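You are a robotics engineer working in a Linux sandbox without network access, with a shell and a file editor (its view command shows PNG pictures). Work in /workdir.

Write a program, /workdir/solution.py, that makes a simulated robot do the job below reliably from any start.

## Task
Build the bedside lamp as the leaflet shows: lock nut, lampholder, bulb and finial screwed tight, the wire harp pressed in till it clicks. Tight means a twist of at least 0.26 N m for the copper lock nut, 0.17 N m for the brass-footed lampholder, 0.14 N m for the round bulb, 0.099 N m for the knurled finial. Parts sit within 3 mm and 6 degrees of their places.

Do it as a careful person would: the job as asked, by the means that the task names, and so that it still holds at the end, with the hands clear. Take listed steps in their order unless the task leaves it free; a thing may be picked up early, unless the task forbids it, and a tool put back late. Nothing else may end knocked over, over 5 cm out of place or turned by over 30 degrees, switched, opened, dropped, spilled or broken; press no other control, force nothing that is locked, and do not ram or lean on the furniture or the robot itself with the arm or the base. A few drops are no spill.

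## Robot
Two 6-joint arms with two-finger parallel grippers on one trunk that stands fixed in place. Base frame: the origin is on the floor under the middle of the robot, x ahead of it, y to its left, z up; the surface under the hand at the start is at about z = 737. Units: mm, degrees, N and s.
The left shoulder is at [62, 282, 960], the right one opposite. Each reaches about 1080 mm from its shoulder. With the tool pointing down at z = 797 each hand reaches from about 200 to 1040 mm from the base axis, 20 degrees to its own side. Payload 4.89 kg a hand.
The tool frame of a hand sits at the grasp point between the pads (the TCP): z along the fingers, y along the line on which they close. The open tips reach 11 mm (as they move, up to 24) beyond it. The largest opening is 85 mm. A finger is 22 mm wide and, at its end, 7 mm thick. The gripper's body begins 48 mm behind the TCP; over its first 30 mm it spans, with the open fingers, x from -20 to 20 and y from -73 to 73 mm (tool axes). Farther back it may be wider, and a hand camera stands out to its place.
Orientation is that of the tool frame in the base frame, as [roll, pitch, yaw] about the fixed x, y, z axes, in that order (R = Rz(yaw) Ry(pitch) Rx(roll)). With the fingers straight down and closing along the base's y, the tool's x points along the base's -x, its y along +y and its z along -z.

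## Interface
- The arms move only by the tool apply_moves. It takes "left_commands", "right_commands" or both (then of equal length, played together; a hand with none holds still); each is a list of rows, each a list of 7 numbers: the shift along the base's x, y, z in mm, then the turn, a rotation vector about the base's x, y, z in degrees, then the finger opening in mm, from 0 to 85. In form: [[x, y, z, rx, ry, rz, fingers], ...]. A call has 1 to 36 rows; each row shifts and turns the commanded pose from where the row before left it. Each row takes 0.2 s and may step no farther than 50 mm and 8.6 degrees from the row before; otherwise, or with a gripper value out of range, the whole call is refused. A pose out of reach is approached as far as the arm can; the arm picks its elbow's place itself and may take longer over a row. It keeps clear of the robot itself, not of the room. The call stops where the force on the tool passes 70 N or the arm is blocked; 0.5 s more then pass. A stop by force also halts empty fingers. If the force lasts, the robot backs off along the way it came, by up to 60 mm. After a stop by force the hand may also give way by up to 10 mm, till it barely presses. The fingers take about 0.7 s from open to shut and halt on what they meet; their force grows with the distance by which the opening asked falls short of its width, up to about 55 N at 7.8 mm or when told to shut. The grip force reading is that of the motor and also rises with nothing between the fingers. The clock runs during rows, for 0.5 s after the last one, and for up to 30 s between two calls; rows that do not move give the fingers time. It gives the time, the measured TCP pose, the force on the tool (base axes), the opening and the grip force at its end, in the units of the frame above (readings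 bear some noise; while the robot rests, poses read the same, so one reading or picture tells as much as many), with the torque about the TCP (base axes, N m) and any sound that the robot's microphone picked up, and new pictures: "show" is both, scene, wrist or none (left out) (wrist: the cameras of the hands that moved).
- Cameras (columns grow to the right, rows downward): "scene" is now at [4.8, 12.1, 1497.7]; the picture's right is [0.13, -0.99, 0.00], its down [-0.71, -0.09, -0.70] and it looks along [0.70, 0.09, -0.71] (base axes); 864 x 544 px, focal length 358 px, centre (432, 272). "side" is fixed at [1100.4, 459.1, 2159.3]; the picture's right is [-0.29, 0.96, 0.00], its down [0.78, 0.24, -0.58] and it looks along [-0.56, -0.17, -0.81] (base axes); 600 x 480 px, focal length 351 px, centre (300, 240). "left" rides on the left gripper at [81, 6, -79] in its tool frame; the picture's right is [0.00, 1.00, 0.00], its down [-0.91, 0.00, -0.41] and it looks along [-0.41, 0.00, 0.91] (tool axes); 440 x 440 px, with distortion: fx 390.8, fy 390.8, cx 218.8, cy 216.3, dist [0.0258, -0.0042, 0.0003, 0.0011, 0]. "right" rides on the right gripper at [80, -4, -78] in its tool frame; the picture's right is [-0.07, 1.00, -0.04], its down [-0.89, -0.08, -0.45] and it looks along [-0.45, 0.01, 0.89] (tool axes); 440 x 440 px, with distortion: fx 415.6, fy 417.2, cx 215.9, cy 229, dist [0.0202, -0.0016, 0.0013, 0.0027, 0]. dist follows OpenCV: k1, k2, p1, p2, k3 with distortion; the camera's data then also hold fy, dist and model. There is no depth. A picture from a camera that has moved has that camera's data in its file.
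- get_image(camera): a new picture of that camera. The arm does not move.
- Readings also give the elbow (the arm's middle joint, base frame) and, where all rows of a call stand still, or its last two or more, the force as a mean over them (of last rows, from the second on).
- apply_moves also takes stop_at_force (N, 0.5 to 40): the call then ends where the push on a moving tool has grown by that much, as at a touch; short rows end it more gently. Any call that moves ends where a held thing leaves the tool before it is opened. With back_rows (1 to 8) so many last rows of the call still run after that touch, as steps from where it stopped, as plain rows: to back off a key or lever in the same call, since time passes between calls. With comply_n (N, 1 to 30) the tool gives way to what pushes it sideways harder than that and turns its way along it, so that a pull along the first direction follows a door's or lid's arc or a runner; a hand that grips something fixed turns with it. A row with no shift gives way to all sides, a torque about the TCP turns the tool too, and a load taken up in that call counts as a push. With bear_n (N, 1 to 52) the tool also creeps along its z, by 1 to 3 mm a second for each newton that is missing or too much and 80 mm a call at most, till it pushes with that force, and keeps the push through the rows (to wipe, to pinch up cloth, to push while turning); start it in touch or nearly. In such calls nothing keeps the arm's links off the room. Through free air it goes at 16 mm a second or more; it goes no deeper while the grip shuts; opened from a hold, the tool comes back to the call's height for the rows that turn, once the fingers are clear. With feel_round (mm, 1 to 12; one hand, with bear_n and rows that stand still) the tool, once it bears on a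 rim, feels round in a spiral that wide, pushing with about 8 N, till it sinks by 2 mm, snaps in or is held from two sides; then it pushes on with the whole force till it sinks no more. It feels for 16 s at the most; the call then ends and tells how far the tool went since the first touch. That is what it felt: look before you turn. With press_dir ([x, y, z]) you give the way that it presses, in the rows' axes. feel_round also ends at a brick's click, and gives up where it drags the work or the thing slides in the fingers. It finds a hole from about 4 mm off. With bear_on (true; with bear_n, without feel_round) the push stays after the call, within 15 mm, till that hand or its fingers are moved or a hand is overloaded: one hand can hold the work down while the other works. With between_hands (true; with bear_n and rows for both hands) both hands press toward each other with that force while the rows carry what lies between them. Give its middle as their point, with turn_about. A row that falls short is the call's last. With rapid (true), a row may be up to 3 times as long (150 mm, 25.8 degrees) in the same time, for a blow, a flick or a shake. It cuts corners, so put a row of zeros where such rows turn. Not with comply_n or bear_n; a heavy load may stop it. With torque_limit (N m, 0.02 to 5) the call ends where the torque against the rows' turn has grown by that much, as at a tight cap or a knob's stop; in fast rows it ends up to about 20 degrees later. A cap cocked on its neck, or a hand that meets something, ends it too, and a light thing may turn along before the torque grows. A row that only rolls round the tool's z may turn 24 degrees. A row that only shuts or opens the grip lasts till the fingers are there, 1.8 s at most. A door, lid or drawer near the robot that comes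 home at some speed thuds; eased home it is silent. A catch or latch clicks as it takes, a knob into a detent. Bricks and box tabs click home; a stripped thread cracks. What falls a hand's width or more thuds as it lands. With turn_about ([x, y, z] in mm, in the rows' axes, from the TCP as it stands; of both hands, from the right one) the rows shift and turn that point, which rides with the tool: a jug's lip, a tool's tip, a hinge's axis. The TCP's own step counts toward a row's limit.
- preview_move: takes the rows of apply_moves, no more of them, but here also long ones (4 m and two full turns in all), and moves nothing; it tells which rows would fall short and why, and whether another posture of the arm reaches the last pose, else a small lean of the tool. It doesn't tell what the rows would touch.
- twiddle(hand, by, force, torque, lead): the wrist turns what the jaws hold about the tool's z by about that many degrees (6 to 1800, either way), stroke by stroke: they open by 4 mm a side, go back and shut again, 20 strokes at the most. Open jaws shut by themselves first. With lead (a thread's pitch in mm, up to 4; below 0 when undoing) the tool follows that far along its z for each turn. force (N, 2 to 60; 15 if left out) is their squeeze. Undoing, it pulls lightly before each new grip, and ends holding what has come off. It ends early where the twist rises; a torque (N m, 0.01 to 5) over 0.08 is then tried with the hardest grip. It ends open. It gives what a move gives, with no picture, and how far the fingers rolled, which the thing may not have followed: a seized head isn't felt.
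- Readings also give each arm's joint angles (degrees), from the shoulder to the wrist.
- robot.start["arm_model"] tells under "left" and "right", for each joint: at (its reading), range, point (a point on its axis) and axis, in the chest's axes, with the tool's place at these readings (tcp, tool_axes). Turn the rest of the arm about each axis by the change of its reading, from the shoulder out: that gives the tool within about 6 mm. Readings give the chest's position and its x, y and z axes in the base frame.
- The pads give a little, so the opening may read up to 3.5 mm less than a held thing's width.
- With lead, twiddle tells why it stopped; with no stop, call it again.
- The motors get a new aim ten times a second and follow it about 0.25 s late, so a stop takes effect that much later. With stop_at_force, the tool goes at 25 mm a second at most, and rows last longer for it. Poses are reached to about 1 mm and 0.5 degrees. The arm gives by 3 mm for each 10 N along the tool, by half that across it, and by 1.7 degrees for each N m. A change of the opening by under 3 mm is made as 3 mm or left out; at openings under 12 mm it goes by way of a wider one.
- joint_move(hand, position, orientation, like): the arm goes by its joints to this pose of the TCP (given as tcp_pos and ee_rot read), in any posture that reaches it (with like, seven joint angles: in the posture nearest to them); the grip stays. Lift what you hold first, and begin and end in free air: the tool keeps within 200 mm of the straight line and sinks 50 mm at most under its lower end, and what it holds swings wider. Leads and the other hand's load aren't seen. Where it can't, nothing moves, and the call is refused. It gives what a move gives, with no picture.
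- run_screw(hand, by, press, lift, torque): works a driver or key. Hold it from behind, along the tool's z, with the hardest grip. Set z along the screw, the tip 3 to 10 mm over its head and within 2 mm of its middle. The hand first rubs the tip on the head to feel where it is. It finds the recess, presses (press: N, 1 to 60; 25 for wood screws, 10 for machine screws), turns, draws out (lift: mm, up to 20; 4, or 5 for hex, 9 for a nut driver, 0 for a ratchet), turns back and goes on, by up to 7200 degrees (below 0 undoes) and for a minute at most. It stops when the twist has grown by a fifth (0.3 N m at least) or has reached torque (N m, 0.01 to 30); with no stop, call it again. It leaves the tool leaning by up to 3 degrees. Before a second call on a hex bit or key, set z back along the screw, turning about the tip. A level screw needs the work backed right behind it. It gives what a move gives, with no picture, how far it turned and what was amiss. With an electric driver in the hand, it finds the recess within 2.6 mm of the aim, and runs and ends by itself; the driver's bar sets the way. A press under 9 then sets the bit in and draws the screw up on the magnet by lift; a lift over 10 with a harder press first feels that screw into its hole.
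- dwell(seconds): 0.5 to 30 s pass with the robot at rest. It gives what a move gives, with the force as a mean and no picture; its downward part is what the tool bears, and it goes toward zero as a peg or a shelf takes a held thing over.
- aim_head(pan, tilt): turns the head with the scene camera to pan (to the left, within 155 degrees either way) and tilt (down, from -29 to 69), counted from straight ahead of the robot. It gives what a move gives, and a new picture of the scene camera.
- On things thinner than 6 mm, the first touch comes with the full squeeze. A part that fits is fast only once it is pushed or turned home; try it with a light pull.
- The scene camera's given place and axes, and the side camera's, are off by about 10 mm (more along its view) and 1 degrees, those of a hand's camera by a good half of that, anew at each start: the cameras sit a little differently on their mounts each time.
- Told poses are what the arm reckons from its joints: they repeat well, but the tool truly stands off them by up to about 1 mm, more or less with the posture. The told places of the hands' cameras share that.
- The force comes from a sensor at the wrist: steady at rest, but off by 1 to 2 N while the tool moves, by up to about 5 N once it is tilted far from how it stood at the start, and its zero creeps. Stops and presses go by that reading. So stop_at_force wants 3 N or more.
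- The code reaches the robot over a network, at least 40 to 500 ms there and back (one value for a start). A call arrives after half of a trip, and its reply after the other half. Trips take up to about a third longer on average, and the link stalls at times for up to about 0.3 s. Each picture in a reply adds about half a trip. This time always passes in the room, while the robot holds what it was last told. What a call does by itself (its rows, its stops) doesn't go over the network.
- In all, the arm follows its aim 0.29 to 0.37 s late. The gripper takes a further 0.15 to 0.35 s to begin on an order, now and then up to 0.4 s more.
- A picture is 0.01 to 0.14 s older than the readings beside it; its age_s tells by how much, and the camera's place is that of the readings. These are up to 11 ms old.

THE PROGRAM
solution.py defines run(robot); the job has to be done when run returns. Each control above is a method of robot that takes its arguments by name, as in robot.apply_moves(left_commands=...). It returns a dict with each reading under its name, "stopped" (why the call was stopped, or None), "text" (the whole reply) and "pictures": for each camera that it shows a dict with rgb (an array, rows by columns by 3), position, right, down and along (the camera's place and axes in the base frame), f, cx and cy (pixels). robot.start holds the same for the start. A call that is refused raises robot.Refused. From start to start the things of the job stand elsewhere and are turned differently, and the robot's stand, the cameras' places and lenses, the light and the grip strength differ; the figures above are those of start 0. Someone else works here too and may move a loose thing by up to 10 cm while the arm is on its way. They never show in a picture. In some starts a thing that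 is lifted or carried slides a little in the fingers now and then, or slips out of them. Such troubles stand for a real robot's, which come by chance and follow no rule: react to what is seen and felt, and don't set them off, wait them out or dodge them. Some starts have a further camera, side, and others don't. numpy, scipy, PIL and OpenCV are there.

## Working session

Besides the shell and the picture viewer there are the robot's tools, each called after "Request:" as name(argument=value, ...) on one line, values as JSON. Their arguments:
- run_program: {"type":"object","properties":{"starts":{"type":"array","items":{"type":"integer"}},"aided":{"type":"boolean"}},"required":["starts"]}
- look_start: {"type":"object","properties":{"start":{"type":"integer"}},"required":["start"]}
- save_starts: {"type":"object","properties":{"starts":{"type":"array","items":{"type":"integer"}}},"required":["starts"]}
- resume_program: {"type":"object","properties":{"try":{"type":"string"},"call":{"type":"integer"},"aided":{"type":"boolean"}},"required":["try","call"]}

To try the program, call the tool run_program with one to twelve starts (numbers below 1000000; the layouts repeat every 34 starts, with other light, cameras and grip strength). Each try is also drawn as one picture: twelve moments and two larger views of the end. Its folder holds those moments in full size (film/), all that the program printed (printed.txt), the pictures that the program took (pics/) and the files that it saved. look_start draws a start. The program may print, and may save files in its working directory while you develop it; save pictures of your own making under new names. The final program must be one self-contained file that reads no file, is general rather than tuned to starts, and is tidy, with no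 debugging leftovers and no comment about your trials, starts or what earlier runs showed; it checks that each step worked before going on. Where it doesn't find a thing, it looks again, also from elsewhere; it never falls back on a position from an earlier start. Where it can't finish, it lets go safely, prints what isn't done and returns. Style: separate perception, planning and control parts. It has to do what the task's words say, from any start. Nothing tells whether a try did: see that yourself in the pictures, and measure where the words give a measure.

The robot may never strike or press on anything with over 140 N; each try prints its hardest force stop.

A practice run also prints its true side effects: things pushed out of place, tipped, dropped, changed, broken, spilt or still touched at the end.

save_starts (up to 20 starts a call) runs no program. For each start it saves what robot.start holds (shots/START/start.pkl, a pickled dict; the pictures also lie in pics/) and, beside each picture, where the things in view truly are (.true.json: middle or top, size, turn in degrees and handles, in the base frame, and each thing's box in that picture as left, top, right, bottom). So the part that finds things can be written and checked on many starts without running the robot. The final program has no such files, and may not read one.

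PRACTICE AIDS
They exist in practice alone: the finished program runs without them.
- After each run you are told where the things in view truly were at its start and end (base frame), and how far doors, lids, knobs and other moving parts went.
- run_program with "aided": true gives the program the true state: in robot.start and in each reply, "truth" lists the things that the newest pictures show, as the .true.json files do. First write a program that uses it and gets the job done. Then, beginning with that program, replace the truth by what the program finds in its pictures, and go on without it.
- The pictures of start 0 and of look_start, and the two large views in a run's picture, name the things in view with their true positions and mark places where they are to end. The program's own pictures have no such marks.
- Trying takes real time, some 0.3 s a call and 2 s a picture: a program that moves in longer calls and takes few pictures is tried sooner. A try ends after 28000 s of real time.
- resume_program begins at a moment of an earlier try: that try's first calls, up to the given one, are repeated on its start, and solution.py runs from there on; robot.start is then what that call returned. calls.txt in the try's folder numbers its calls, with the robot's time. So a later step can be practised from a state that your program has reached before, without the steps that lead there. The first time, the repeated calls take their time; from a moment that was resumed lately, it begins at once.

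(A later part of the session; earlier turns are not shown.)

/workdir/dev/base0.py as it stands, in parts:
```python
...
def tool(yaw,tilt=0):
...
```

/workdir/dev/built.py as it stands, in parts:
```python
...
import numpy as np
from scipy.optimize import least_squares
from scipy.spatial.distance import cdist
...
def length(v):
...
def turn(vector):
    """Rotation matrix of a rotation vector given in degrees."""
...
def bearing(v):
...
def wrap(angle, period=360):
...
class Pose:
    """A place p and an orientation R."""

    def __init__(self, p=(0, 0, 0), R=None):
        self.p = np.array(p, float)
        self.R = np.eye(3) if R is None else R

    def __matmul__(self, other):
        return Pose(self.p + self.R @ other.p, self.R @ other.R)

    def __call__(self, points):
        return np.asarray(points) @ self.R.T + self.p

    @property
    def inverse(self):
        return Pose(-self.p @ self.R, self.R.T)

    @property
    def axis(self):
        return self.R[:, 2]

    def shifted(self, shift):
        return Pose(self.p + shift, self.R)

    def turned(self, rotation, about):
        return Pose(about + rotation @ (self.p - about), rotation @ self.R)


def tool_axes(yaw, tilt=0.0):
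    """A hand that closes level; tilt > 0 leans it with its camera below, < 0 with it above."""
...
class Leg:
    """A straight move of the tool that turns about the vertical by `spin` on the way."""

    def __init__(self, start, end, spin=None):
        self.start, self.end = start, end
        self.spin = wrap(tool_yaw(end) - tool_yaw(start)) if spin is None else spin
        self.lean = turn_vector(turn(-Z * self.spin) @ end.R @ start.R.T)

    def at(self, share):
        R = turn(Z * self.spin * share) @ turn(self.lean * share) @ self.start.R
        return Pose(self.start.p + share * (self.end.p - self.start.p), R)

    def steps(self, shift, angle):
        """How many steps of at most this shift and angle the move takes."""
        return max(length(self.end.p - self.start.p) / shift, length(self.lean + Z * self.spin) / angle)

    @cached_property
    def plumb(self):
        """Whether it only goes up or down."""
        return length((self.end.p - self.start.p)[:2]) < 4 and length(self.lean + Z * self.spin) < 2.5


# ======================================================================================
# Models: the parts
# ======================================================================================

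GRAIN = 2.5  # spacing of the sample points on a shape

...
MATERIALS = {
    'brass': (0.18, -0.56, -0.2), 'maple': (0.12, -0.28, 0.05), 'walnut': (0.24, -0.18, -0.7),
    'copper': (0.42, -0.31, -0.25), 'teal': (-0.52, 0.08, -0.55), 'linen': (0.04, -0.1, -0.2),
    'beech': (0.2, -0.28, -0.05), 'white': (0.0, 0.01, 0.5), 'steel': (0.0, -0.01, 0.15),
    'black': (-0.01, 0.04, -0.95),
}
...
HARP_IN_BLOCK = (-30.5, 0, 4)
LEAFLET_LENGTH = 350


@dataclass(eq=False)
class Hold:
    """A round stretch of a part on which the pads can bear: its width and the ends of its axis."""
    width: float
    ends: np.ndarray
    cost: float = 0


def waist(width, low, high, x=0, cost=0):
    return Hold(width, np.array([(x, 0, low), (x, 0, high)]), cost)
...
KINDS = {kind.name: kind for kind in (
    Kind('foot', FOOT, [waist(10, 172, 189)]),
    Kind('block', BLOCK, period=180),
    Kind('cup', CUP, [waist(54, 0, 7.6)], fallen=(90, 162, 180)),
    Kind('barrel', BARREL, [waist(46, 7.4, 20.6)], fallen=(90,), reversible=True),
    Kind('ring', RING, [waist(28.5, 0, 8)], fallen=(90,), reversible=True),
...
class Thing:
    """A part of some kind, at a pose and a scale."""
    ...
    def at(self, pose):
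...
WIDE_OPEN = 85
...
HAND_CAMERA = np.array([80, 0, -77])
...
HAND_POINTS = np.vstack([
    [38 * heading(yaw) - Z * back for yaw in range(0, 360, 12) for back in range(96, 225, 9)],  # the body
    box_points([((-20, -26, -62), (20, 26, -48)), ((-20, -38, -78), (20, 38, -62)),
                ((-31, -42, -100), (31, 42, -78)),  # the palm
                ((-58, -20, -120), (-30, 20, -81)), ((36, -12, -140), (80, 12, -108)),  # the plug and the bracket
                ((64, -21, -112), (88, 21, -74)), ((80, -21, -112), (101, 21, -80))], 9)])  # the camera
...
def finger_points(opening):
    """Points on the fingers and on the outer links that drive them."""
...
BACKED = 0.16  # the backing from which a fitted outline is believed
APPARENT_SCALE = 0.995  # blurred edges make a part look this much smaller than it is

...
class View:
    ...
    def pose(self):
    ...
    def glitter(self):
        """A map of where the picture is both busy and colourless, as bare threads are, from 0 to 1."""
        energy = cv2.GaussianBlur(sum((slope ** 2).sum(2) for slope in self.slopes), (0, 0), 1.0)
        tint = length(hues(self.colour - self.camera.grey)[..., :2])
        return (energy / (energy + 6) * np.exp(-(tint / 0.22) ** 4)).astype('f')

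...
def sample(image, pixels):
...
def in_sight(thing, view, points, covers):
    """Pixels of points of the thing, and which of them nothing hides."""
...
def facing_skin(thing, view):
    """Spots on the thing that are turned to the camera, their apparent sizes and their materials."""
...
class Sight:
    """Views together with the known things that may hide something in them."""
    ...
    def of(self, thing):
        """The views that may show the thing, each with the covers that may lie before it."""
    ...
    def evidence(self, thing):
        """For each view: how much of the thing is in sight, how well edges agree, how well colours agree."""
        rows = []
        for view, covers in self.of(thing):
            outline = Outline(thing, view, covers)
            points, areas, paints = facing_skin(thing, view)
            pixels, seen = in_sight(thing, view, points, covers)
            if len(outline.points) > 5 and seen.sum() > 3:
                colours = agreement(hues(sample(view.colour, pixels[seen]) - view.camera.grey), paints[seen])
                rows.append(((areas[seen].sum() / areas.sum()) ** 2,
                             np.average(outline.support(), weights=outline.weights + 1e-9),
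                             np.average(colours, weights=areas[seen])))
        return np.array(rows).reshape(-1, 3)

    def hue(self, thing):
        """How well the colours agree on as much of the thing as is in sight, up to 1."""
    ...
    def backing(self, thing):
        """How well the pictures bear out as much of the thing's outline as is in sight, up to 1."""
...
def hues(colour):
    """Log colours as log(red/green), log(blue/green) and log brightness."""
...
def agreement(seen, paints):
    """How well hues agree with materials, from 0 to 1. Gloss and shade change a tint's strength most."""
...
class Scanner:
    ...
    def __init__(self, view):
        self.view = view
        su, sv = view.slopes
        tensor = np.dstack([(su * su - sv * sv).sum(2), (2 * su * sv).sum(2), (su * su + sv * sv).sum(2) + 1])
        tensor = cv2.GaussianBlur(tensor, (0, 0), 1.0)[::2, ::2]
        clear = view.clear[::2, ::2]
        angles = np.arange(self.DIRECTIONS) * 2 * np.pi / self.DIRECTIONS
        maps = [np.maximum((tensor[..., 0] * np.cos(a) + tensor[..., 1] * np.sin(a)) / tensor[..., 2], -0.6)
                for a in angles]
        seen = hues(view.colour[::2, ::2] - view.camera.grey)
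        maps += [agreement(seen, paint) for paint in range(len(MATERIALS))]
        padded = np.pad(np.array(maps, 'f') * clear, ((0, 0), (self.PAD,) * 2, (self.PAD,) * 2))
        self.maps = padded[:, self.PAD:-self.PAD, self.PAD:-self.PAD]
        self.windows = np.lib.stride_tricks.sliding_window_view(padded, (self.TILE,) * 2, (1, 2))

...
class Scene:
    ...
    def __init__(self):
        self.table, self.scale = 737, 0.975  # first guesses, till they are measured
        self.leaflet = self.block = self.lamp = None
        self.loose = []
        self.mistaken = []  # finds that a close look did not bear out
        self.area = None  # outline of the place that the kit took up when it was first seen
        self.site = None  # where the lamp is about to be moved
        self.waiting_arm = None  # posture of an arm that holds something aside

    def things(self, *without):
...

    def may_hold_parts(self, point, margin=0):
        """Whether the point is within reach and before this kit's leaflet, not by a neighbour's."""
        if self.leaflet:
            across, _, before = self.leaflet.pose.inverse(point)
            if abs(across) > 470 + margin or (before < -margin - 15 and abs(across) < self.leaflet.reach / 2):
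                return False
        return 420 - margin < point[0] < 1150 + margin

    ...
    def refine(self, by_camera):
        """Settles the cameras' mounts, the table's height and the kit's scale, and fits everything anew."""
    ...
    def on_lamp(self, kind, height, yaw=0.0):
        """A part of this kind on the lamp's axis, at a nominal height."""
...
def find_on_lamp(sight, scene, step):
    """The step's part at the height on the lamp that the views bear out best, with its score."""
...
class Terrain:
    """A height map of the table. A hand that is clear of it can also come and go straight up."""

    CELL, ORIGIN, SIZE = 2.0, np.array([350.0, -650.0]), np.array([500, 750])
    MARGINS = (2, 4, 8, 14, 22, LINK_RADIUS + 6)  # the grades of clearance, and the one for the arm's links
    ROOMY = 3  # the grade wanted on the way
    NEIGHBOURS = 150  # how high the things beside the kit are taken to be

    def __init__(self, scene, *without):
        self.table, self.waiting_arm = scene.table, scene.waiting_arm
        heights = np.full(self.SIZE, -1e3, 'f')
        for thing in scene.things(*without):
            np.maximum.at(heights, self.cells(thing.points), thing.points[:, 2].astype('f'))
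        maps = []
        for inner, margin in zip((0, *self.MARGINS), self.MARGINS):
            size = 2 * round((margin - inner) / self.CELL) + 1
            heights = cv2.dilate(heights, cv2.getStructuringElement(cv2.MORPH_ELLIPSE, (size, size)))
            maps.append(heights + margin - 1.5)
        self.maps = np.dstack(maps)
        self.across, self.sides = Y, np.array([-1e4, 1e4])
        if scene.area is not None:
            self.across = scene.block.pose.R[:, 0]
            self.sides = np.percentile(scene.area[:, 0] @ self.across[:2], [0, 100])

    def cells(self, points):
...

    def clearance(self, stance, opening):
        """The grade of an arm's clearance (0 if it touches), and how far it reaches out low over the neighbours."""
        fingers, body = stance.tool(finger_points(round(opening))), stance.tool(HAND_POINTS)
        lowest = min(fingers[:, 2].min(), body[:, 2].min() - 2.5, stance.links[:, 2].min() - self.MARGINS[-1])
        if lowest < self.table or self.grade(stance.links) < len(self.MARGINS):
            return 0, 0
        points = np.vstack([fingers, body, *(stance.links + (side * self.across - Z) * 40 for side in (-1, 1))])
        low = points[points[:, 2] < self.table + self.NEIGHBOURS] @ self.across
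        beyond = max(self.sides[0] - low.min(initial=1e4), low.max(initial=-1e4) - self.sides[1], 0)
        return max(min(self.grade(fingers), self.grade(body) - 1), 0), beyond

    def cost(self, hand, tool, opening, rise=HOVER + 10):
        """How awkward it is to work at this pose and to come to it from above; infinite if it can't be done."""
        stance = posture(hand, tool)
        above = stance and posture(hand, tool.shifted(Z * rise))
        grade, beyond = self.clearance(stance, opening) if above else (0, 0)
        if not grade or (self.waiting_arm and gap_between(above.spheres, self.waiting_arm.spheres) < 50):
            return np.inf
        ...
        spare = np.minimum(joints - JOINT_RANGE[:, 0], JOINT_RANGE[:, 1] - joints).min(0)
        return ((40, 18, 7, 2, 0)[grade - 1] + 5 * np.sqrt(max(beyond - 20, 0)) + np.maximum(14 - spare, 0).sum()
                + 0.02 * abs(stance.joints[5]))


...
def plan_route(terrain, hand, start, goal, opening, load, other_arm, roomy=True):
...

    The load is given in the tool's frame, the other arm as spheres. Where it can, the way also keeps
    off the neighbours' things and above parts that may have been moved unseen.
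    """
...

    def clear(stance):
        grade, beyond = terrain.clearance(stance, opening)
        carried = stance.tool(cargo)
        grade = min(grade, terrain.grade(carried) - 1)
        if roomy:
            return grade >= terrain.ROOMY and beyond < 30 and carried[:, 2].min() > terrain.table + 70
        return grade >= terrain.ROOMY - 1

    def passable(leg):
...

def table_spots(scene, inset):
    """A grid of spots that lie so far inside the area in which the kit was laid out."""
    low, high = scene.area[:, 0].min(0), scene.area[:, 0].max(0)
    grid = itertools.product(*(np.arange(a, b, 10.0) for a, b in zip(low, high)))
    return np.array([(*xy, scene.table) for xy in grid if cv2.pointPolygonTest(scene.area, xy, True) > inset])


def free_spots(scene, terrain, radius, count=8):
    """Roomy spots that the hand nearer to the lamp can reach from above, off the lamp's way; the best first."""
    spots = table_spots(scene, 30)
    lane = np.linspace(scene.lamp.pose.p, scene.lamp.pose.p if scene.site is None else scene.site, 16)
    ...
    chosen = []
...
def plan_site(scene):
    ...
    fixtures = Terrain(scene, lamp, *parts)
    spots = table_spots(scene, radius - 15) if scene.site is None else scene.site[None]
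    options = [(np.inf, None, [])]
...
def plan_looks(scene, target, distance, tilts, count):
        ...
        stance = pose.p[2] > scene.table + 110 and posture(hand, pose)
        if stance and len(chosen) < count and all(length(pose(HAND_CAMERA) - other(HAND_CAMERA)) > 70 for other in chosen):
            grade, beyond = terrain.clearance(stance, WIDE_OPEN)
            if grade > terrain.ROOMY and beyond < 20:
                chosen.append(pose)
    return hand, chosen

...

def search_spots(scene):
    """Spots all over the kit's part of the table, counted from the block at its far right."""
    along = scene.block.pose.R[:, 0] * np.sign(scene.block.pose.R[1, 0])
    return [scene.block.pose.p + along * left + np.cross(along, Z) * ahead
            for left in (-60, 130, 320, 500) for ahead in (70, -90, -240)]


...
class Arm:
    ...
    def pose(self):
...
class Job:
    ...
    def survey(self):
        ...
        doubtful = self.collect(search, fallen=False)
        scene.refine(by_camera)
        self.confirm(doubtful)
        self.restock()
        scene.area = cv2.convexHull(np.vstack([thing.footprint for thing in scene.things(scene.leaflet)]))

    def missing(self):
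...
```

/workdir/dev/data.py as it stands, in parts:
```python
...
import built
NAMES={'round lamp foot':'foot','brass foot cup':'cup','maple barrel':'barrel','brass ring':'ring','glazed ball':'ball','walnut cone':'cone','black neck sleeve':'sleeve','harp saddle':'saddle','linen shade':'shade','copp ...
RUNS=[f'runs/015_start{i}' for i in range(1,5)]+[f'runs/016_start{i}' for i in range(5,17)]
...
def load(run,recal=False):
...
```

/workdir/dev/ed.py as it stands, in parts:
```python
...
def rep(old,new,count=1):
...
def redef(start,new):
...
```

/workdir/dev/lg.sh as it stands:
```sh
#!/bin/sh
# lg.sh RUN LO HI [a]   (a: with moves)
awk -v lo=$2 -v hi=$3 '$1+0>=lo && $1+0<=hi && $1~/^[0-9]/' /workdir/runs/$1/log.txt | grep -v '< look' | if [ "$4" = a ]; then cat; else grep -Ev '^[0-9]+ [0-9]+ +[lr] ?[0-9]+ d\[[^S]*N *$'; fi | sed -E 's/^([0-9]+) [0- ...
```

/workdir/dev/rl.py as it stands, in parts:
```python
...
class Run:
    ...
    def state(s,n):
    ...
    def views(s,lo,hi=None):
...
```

View /workdir/dev/v1.png

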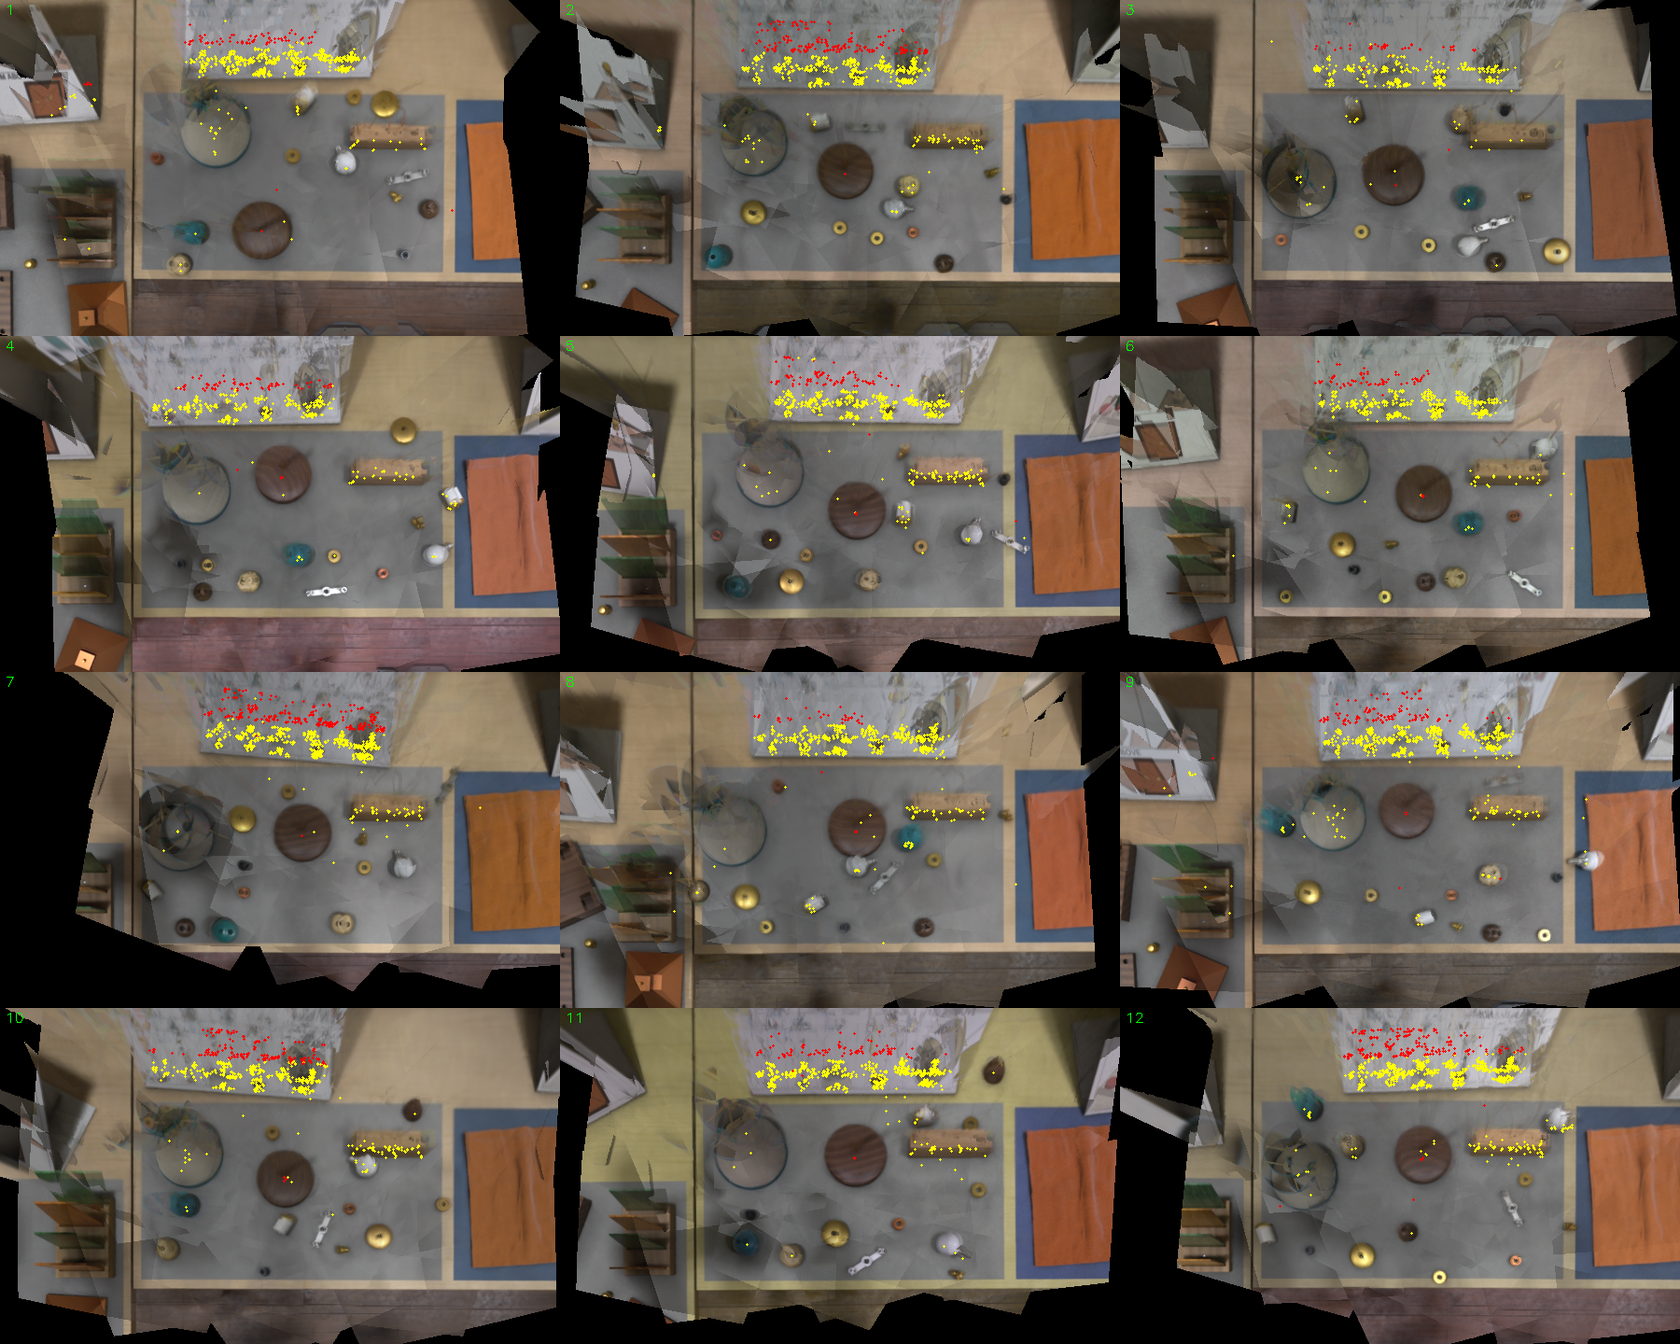

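```bash
cd /workdir && dev/py - <<'EOF'
from ed import *
rep('''LEAFLET_LENGTH = 350
''','''LEAFLET_LENGTH = 350

# The work place, measured from the block that is screwed to it: x away from the robot, y to its left.
MAT = np.array([(-283, -123), (95, 525)])
OWN_BENCH = np.array([(-305, -290), (260, 580)])


def neighbours_height(x, y):
    """How high the things of the neighbouring work places may stand: a rack, and leaflets that lean back."""
    left, right = np.clip(1.75 * (x + 70), 0, 310) * (y > 598), np.clip(1.75 * (x - 60), 0, 310) * (y < -265)
    return np.maximum(left + right, 135 * (((y > 582) & (x < -90)) | (y > 620) | (y < -480)))
''')
redef("    def may_hold_parts(self",'''
    @property
    def bench(self):
        """The frame of the work place."""
        return Pose(self.block.pose.p, turn(Z * wrap(bearing(self.block.pose.R[:, 1]), 180)))

    def may_hold_parts(self, point, margin=0):
        """Whether the point is on this kit's part of the bench and not behind its leaflet."""
        across, _, before = self.leaflet.pose.inverse(point) if self.leaflet else (0, 0, 0)
        if before < -margin - 15 and abs(across) < self.leaflet.reach / 2:
            return False
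        if not self.block:
            return abs(across) < 470 + margin and 420 - margin < point[0] < 1150 + margin
        place = self.bench.inverse(point)[:2]
        return (place > OWN_BENCH[0] - margin).all() and (place < OWN_BENCH[1] + margin).all()
''')
rep("        self.area = None  # outline of the place that the kit took up when it was first seen\n","        self.surroundings = None  # height map of what stands beside the kit\n")
rep("        scene.area = cv2.convexHull(np.vstack([thing.footprint for thing in scene.things(scene.leaflet)]))\n","")
rep("        scene.refine(by_camera)\n","        scene.refine(by_camera)\n        scene.surroundings = Terrain.around(scene.bench)\n")
rep("    NEIGHBOURS = 150  # how high the things beside the kit are taken to be\n","")
rep("heights = np.full(self.SIZE, -1e3, 'f')\n","heights = np.full(self.SIZE, -1e3, 'f') if scene.surroundings is None else scene.surroundings.copy()\n")
rep('''        self.across, self.sides = Y, np.array([-1e4, 1e4])
        if scene.area is not None:
            self.across = scene.block.pose.R[:, 0]
            self.sides = np.percentile(scene.area[:, 0] @ self.across[:2], [0, 100])
''','''
    @classmethod
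    def around(cls, bench):
        """The heights that are kept free for the neighbours' things."""
        spots = np.indices(cls.SIZE).transpose(1, 2, 0) * cls.CELL + cls.ORIGIN
        heights = neighbours_height(*((spots - bench.p[:2]) @ bench.R[:2, :2]).transpose(2, 0, 1))
        return np.where(heights > 0, heights + bench.p[2], -1e3).astype('f')
''')
redef("    def clearance(self",'''
    def clearance(self, stance, opening):
        """The grade of an arm's clearance; 0 if it touches."""
        fingers, body = stance.tool(finger_points(round(opening))), stance.tool(HAND_POINTS)
        lowest = min(fingers[:, 2].min(), body[:, 2].min() - 2.5, stance.links[:, 2].min() - self.MARGINS[-1])
        if lowest < self.table or self.grade(stance.links) < len(self.MARGINS):
            return 0
        return max(min(self.grade(fingers), self.grade(body) - 1), 0)
''')
rep("grade, beyond = self.clearance(stance, opening) if above else (0, 0)","grade = above and self.clearance(stance, opening)")
rep('''        return ((40, 18, 7, 2, 0)[grade - 1] + 5 * np.sqrt(max(beyond - 20, 0)) + np.maximum(14 - spare, 0).sum()
                + 0.02 * abs(stance.joints[5]))''','''        return (40, 18, 7, 2, 0)[grade - 1] + np.maximum(14 - spare, 0).sum() + 0.02 * abs(stance.joints[5])''')
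rep('''the way also keeps
    off the neighbours' things and above parts''','''the way also keeps
    above parts''')
redef("    def clear(stance",'''
    def clear(stance):
        carried = stance.tool(cargo)
        grade = min(terrain.clearance(stance, opening), terrain.grade(carried) - 1)
        if roomy:
            return grade >= terrain.ROOMY and carried[:, 2].min() > terrain.table + 70
        return grade >= terrain.ROOMY - 1
''')
redef("def table_spots(",'''
def table_spots(scene, inset):
    """A grid of spots that lie so far inside the mat."""
    lines = [np.arange(low + inset, high - inset, 10.0) for low, high in MAT.T]
    return scene.bench(list(itertools.product(*lines, [0])))
''')
rep("spots = table_spots(scene, 30)","spots = table_spots(scene, 45)")
rep("table_spots(scene, radius - 15)","table_spots(scene, radius + 5)")
rep('''        if stance and len(chosen) < count and all(length(pose(HAND_CAMERA) - other(HAND_CAMERA)) > 70 for other in chosen):
            grade, beyond = terrain.clearance(stance, WIDE_OPEN)
            if grade > terrain.ROOMY and beyond < 20:
                chosen.append(pose)
''','''        apart = all(length(pose(HAND_CAMERA) - other(HAND_CAMERA)) > 70 for other in chosen)
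        if stance and apart and len(chosen) < count and terrain.clearance(stance, WIDE_OPEN) > terrain.ROOMY:
            chosen.append(pose)
''')
redef("def search_spots(",'''
def search_spots(scene):
    """Spots all over the kit's part of the bench."""
    lines = [np.linspace(low + 70, high - 100, count) for (low, high), count in zip(OWN_BENCH.T, (3, 5))]
    return scene.bench([(x, y, 0) for y in lines[1] for x in lines[0]])
''')
# local light
rep('''    @cached_property
    def glitter(self):''','''    @cached_property
    def tones(self):
        """A map of the hues beside the mat's, with the brightness counted from that of the surroundings."""
        tones = hues(self.colour - self.camera.grey).astype('f')
        coarse = np.where(self.clear > 0, tones[..., 2], np.median(tones[self.clear > 0, 2]))[4::8, 4::8]
        light = cv2.resize(median_filter(coarse, 17), tuple(self.size))
        tones[..., 2] -= LIGHT * np.clip(light, -1.3, 0.2)
        return tones

    @cached_property
    def glitter(self):''')
rep("from scipy.optimize","from scipy.ndimage import median_filter\nfrom scipy.optimize")
rep("tint = length(hues(self.colour - self.camera.grey)[..., :2])","tint = length(self.tones[..., :2])")
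rep("agreement(hues(sample(view.colour, pixels[seen]) - view.camera.grey), paints[seen])","agreement(sample(view.tones, pixels[seen]), paints[seen])")
rep("        seen = hues(view.colour[::2, ::2] - view.camera.grey)\n        maps += [agreement(seen, paint)","        maps += [agreement(view.tones[::2, ::2], paint)")
rep("APPARENT_SCALE = 0.995","LIGHT = 1\nAPPARENT_SCALE = 0.995")
EOF
cat > dev/t11.py <<'EOF'
"hue of true things with/without local light; material brightness"
from data import *
from multiprocessing import Pool
cv2.setNumThreads(1)
def one(run):
    out=[]
    for L in (0,.6,1):
        built.LIGHT=L
        V,T,cams=load(run);G=[Thing(KINDS[n.replace('holder','lampholder')],Pose(p,R),s) for n,p,R,s in pickle.load(open(run+'/gt.pkl','rb'))]
        for g in G:
            S=Sight(V,[o for o in G if o is not g])
            for v,c in S.of(g):
                p,a,m=facing_skin(g,v);px,seen=in_sight(g,v,p,c);mm=np.bincount(m).argmax() if len(m) else 0;seen&=m==mm
                if seen.sum()>20: out.append((L,g.kind.name,mm,*np.median(sample(v.tones,px[seen]),0),agreement(sample(v.tones,px[seen]),m[seen]).mean()))
    return out
R=sum(Pool(2).map(one,RUNS),[])
for n in KINDS:
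    s=f'{n:10}'
    for L in (0,.6,1):
        A=np.array([r[2:] for r in R if r[0]==L and r[1]==n])
        if len(A): s+=(f' {list(MATERIALS.values())[int(A[0,0])][2]:5}' if L==0 else '')+f' | b {np.median(A[:,3]):5.2f} sd {A[:,3].std():.2f} hue {np.percentile(A[:,4],[5,50])}'
    print(s)
EOF
dev/py dev/t11.py
```

```text
foot        -0.7 | b -0.63 sd 0.18 hue [0.53 0.71] | b -0.47 sd 0.12 hue [0.52 0.7 ] | b -0.37 sd 0.13 hue [0.5  0.67]
block      -0.05 | b  0.03 sd 0.24 hue [0.56 0.84] | b  0.01 sd 0.20 hue [0.56 0.84] | b -0.01 sd 0.18 hue [0.56 0.85]
cup         -0.2 | b -0.16 sd 0.28 hue [0.6  0.77] | b -0.11 sd 0.22 hue [0.62 0.77] | b -0.03 sd 0.22 hue [0.61 0.77]
barrel      0.05 | b  0.03 sd 0.30 hue [0.53 0.82] | b  0.05 sd 0.22 hue [0.56 0.84] | b  0.08 sd 0.21 hue [0.56 0.85]
ring        -0.2 | b -0.00 sd 0.36 hue [0.47 0.83] | b  0.01 sd 0.33 hue [0.47 0.84] | b  0.02 sd 0.32 hue [0.47 0.85]
ball       -0.55 | b -0.45 sd 0.24 hue [0.52 0.73] | b -0.41 sd 0.15 hue [0.56 0.74] | b -0.35 sd 0.14 hue [0.55 0.73]
cone        -0.7 | b -0.79 sd 0.22 hue [0.5  0.74] | b -0.79 sd 0.18 hue [0.51 0.75] | b -0.77 sd 0.19 hue [0.5  0.76]
sleeve     -0.95 | b -0.92 sd 0.44 hue [0.4  0.69] | b -0.93 sd 0.37 hue [0.44 0.7 ] | b -0.89 sd 0.34 hue [0.46 0.71]
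saddle      0.15 | b  0.22 sd 0.35 hue [0.45 0.79] | b  0.19 sd 0.33 hue [0.44 0.8 ] | b  0.21 sd 0.32 hue [0.45 0.8 ]
nut        -0.25 | b -0.22 sd 0.40 hue [0.39 0.76] | b -0.20 sd 0.35 hue [0.41 0.77] | b -0.18 sd 0.35 hue [0.42 0.77]
lampholder   0.5 | b  0.37 sd 0.28 hue [0.33 0.81] | b  0.38 sd 0.21 hue [0.38 0.82] | b  0.39 sd 0.19 hue [0.4  0.83]
bulb         0.5 | b  0.39 sd 0.19 hue [0.67 0.85] | b  0.38 sd 0.15 hue [0.69 0.85] | b  0.38 sd 0.14 hue [0.69 0.85]
harp        -0.2 | b -0.22 sd 0.14 hue [0.47 0.71] | b -0.27 sd 0.10 hue [0.47 0.72] | b -0.29 sd 0.09 hue [0.47 0.72]
shade       -0.2 | b -0.15 sd 0.27 hue [0.52 0.81] | b -0.02 sd 0.15 hue [0.57 0.82] | b  0.08 sd 0.12 hue [0.55 0.8 ]
finial      -0.2 | b -0.32 sd 0.21 hue [0.56 0.77] | b -0.35 sd 0.15 hue [0.56 0.78] | b -0.36 sd 0.13 hue [0.56 0.78]
```

```bash
cd /workdir && dev/py - <<'EOF'
from ed import *
rep("LIGHT = 1\n","");rep("LIGHT * np.clip","0.8 * np.clip")
rep("(0.24, -0.18, -0.7)","(0.24, -0.18, -0.62)");rep("(-0.52, 0.08, -0.55)","(-0.52, 0.08, -0.45)");rep("(0.04, -0.1, -0.2)","(0.04, -0.1, 0.0)");rep("(0.0, 0.01, 0.5)","(0.0, 0.01, 0.45)")
EOF
cat > /tmp/a.py <<'EOF'
from rl import *
for r in ('020_start40','020_start41','020_start43'):
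    R=Run(r);L=open(R.dir+'/log.txt').read();print(r)
    for n in map(int,re.findall(r'^(\d+) \d+ < find_on_lamp',L,re.M)):
        job=R.state(n-1);step=job.steps[0];sc=job.scene;sc.lamp=sc.lamp.at(Pose(R.state(n+9).scene.lamp.pose.p,sc.lamp.pose.R))
        m=max(k for k in map(int,re.findall(r'^(\d+) \d+ < sight_load',L,re.M)) if k<n);s=f'{n} {step.kind.name:7}'
        for V in (R.views(n-4,n),R.views(m),R.views(m-2,m)):
            S=Sight(V,[sc.lamp]);_,p=find_on_lamp(S,sc,step);s+=f' | {len(V)} b {S.backing(p):.2f} h {S.hue(p):.2f} z {p.pose.p[2]-sc.on_lamp(step.kind,step.seat).pose.p[2]:.0f}'
        print(s)
EOF
dev/py /tmp/a.py
```

```text
020_start40
73 cup     | 1 b 0.68 h 0.69 z 1 | 1 b 0.16 h 0.23 z 25 | 2 b 0.21 h 0.23 z 25
94 barrel  | 1 b 0.58 h 0.65 z -0 | 1 b 0.02 h 0.29 z 147 | 2 b 0.00 h 0.00 z 0
114 ring    | 1 b 0.51 h 0.90 z 1 | 1 b 0.00 h 0.00 z 0 | 2 b 0.00 h 0.00 z 0
153 ball    | 1 b 0.76 h 0.39 z -0 | 1 b 0.06 h 0.20 z 24 | 2 b 0.04 h 0.20 z 23
173 ring    | 1 b 0.64 h 0.86 z -0 | 1 b -0.03 h 0.09 z 0 | 2 b -0.03 h 0.08 z 2
193 cone    | 1 b 0.60 h 0.77 z -0 | 1 b 0.04 h 0.19 z 45 | 2 b -0.03 h 0.16 z 1
238 sleeve  | 1 b 0.54 h 0.25 z -1 | 1 b -0.10 h 0.11 z 7 | 2 b -0.09 h 0.08 z -0
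246 sleeve  | 3 b 0.54 h 0.36 z 0 | 1 b -0.10 h 0.11 z 7 | 2 b -0.09 h 0.08 z -0
020_start41
92 cup     | 1 b 0.60 h 0.77 z 0 | 1 b 0.00 h 0.00 z 26 | 2 b 0.00 h 0.00 z 25
113 barrel  | 1 b 0.50 h 0.69 z 0 | 1 b 0.02 h 0.51 z 130 | 2 b 0.00 h 0.44 z 130
121 barrel  | 3 b 0.59 h 0.91 z -0 | 1 b 0.02 h 0.51 z 130 | 2 b 0.00 h 0.44 z 130
140 ring    | 1 b 0.53 h 0.65 z 0 | 1 b 0.08 h 0.55 z 4 | 2 b 0.00 h 0.00 z 0
163 ball    | 1 b 0.72 h 0.49 z -1 | 1 b 0.01 h 0.17 z 84 | 2 b -0.04 h 0.17 z 84
182 ring    | 1 b 0.66 h 0.60 z 1 | 1 b 0.02 h 0.07 z 3 | 2 b 0.01 h 0.06 z 3
202 cone    | 1 b 0.63 h 0.53 z -0 | 1 b 0.01 h 0.14 z 1 | 2 b -0.01 h 0.13 z 1
238 sleeve  | 1 b 0.51 h 0.22 z 0 | 1 b -0.09 h 0.05 z -0 | 2 b -0.08 h 0.05 z -0
245 sleeve  | 3 b 0.49 h 0.29 z 1 | 1 b -0.09 h 0.05 z -0 | 2 b -0.08 h 0.05 z -0
020_start43
72 cup     | 1 b 0.82 h 0.76 z 1 | 1 b 0.16 h 0.22 z 22 | 2 b 0.23 h 0.22 z 22
93 barrel  | 1 b 0.61 h 0.67 z 0 | 1 b 0.09 h 0.38 z 38 | 2 b 0.05 h 0.48 z 39
125 ring    | 1 b 0.58 h 0.84 z -1 | 1 b 0.21 h 0.57 z 2 | 2 b 0.19 h 0.62 z 2
146 ball    | 1 b 0.76 h 0.64 z -2 | 1 b 0.06 h 0.08 z 48 | 2 b 0.02 h 0.03 z 18
166 ring    | 1 b 0.67 h 0.87 z -0 | 1 b 0.17 h 0.00 z -1 | 2 b 0.23 h 0.01 z -1
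185 cone    | 1 b 0.63 h 0.58 z 1 | 1 b -0.03 h 0.13 z 2 | 2 b -0.02 h 0.12 z 2
206 sleeve  | 1 b 0.71 h 0.46 z -1 | 1 b 0.03 h 0.00 z -0 | 2 b 0.02 h 0.01 z -1
234 saddle  | 1 b 0.47 h 0.36 z 0 | 1 b 0.09 h 0.33 z 3 | 2 b 0.07 h 0.39 z 2
241 saddle  | 3 b 0.48 h 0.58 z 0 | 1 b 0.09 h 0.33 z 3 | 2 b 0.07 h 0.39 z 2
```

```bash
cd /workdir && grep -n "LIGHT\|scene.area\|beyond" src/*.py | cut -c1-140; grep -n "def tones\|def around\|def bench" src/*.py; dev/lg.sh 020_start43 38 54 | grep -i 'saddle\|finial\|bulb\|confirm' ; dev/lg.sh 020_start43 206 234 | cut -c1-170; grep -c . runs/020_start43/log.txt; grep 'SNAG' runs/020_start43/log.txt | head -2
```

```text
src/10_models.py:288:    """How far beyond the tool's centre point the fingers reach."""
src/30_planning.py:7:FINGER_ROOM = 11  # by how much the fingers open beyond a part's width
src/20_perception.py:61:    def tones(self):
src/20_perception.py:638:    def bench(self):
src/30_planning.py:54:    def around(cls, bench):
38 < find bulb 0.56 bulb mid[753.3 -307.2 752.2] tilt70.0 dir132 ERR[-0.7 -2.2 0.2] Ttilt70 Tyaw-9.0
38 < find saddle 0.18 saddle mid[955.2 -165.4 743.4] tilt0.0 dir97 ERR[0.2 -2.4 -0.6] Ttilt0 Tyaw98.0
38 < find finial 0.31 finial mid[649.7 -51.3 743.3] tilt99.9 dir63 ERR[-0.3 -1.3 -0.7] Ttilt100 Tyaw156.0
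38 > confirm ['bulb', 'saddle']
45 < find bulb 0.56 bulb mid[753.8 -305.4 752.1] tilt70.0 dir135 ERR[-0.2 -0.4 0.1] Ttilt70 Tyaw-9.0
51 < find saddle 0.32 saddle mid[955.3 -164.1 743.1] tilt0.0 dir98 ERR[0.3 -1.1 -0.9] Ttilt0 Tyaw98.0
206 < find_on_lamp 0.26 over seat -0.5 sleeve mid[750.9 -142.5 878.9] tilt0.1 dir-0 ERR[-0.1 -1.5 -0.1] Ttilt0 Tyaw122.0
206 > build =========== saddle
206 < plan_part None
206 < plan_part None
206 > make_room 
206 !!SNAG in make_room no hand can get at the saddle
206 > build =========== saddle
206 < plan_part right saddle tool [959.1 -202.8 763.9] ax[4.1 32.6 -46.9] yaw-97.1 lean35 cost72 held[-14.9 8.5 44.8] goal None
206 > take right saddle tool [959.1 -202.8 763.9] ax[4.1 32.6 -46.9] yaw-97.1 lean35 cost72 held[-14.9 8.5 44.8]
209 < track saddle backing 0.51 hue 0.65 moved[0.6 0.5 -0] turned[0 0 -0]
209 < sight_resting saddle mid[955.9 -163.6 743.1] tilt0.0 dir98 ERR[0.9 -0.6 -0.9] Ttilt0 Tyaw98.0
213 > put_on 
217 < track saddle backing 0.43 hue 0.08 moved[-0.7 -2.9 0.8] turned[1.4 0.5 2.6]
217 < sight_load saddle mid[751.4 -103 943.1] tilt0.5 dir12 ERR[-1.6 -1 0.1] Ttilt1 Tyaw13.0
217 < track foot backing 0.76 hue 0.72 moved[-0.7 0 -0.2] turned[0 0 0]
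217 < locate_lamp 0.76 moved[-0.7 0 -0.2] foot mid[750.2 -142.3 823.6] tilt0.0 dir-0 ERR[-0.8 -1.3 -0.4] Ttilt0 Tyaw-115.0
218 > enter [750.2 -142.3 911] ax[0 0 57.3] yaw15.0
220 r10 d[0 0 -8 0 0 0] g0.0 stop4 -> [712 -149.2 937.9] F[1 0.1 0.5] Tz0.09 w11.2 66.7N STOP:row 7 (right touch
223 r10 d[0 0 -8 0 0 0] g0.0 stop4 -> [714 -150.4 939.5] F[1 0 1.1] Tz0.09 w11.2 66.9N STOP:row 8 (right touch
226 r10 d[0 0 -8 0 0 0] g0.0 stop4 -> [713 -148.2 939.5] F[1.4 -0.3 0.7] Tz0.12 w11.2 66.1N STOP:row 7 (right touch
229 < enter at [-1.1 1 -5.3]
231 < lower over -0.2
234 < find_on_lamp 0.16 over seat 0.0 saddle mid[750.1 -141.6 893] tilt0.1 dir13 ERR[-0.9 -1.6 0] Ttilt0 Tyaw13.0
234 > check_lamp 
524
206 521 !!SNAG in make_room no hand can get at the saddle
244 608 !!SNAG in take the nut is not where it was
```

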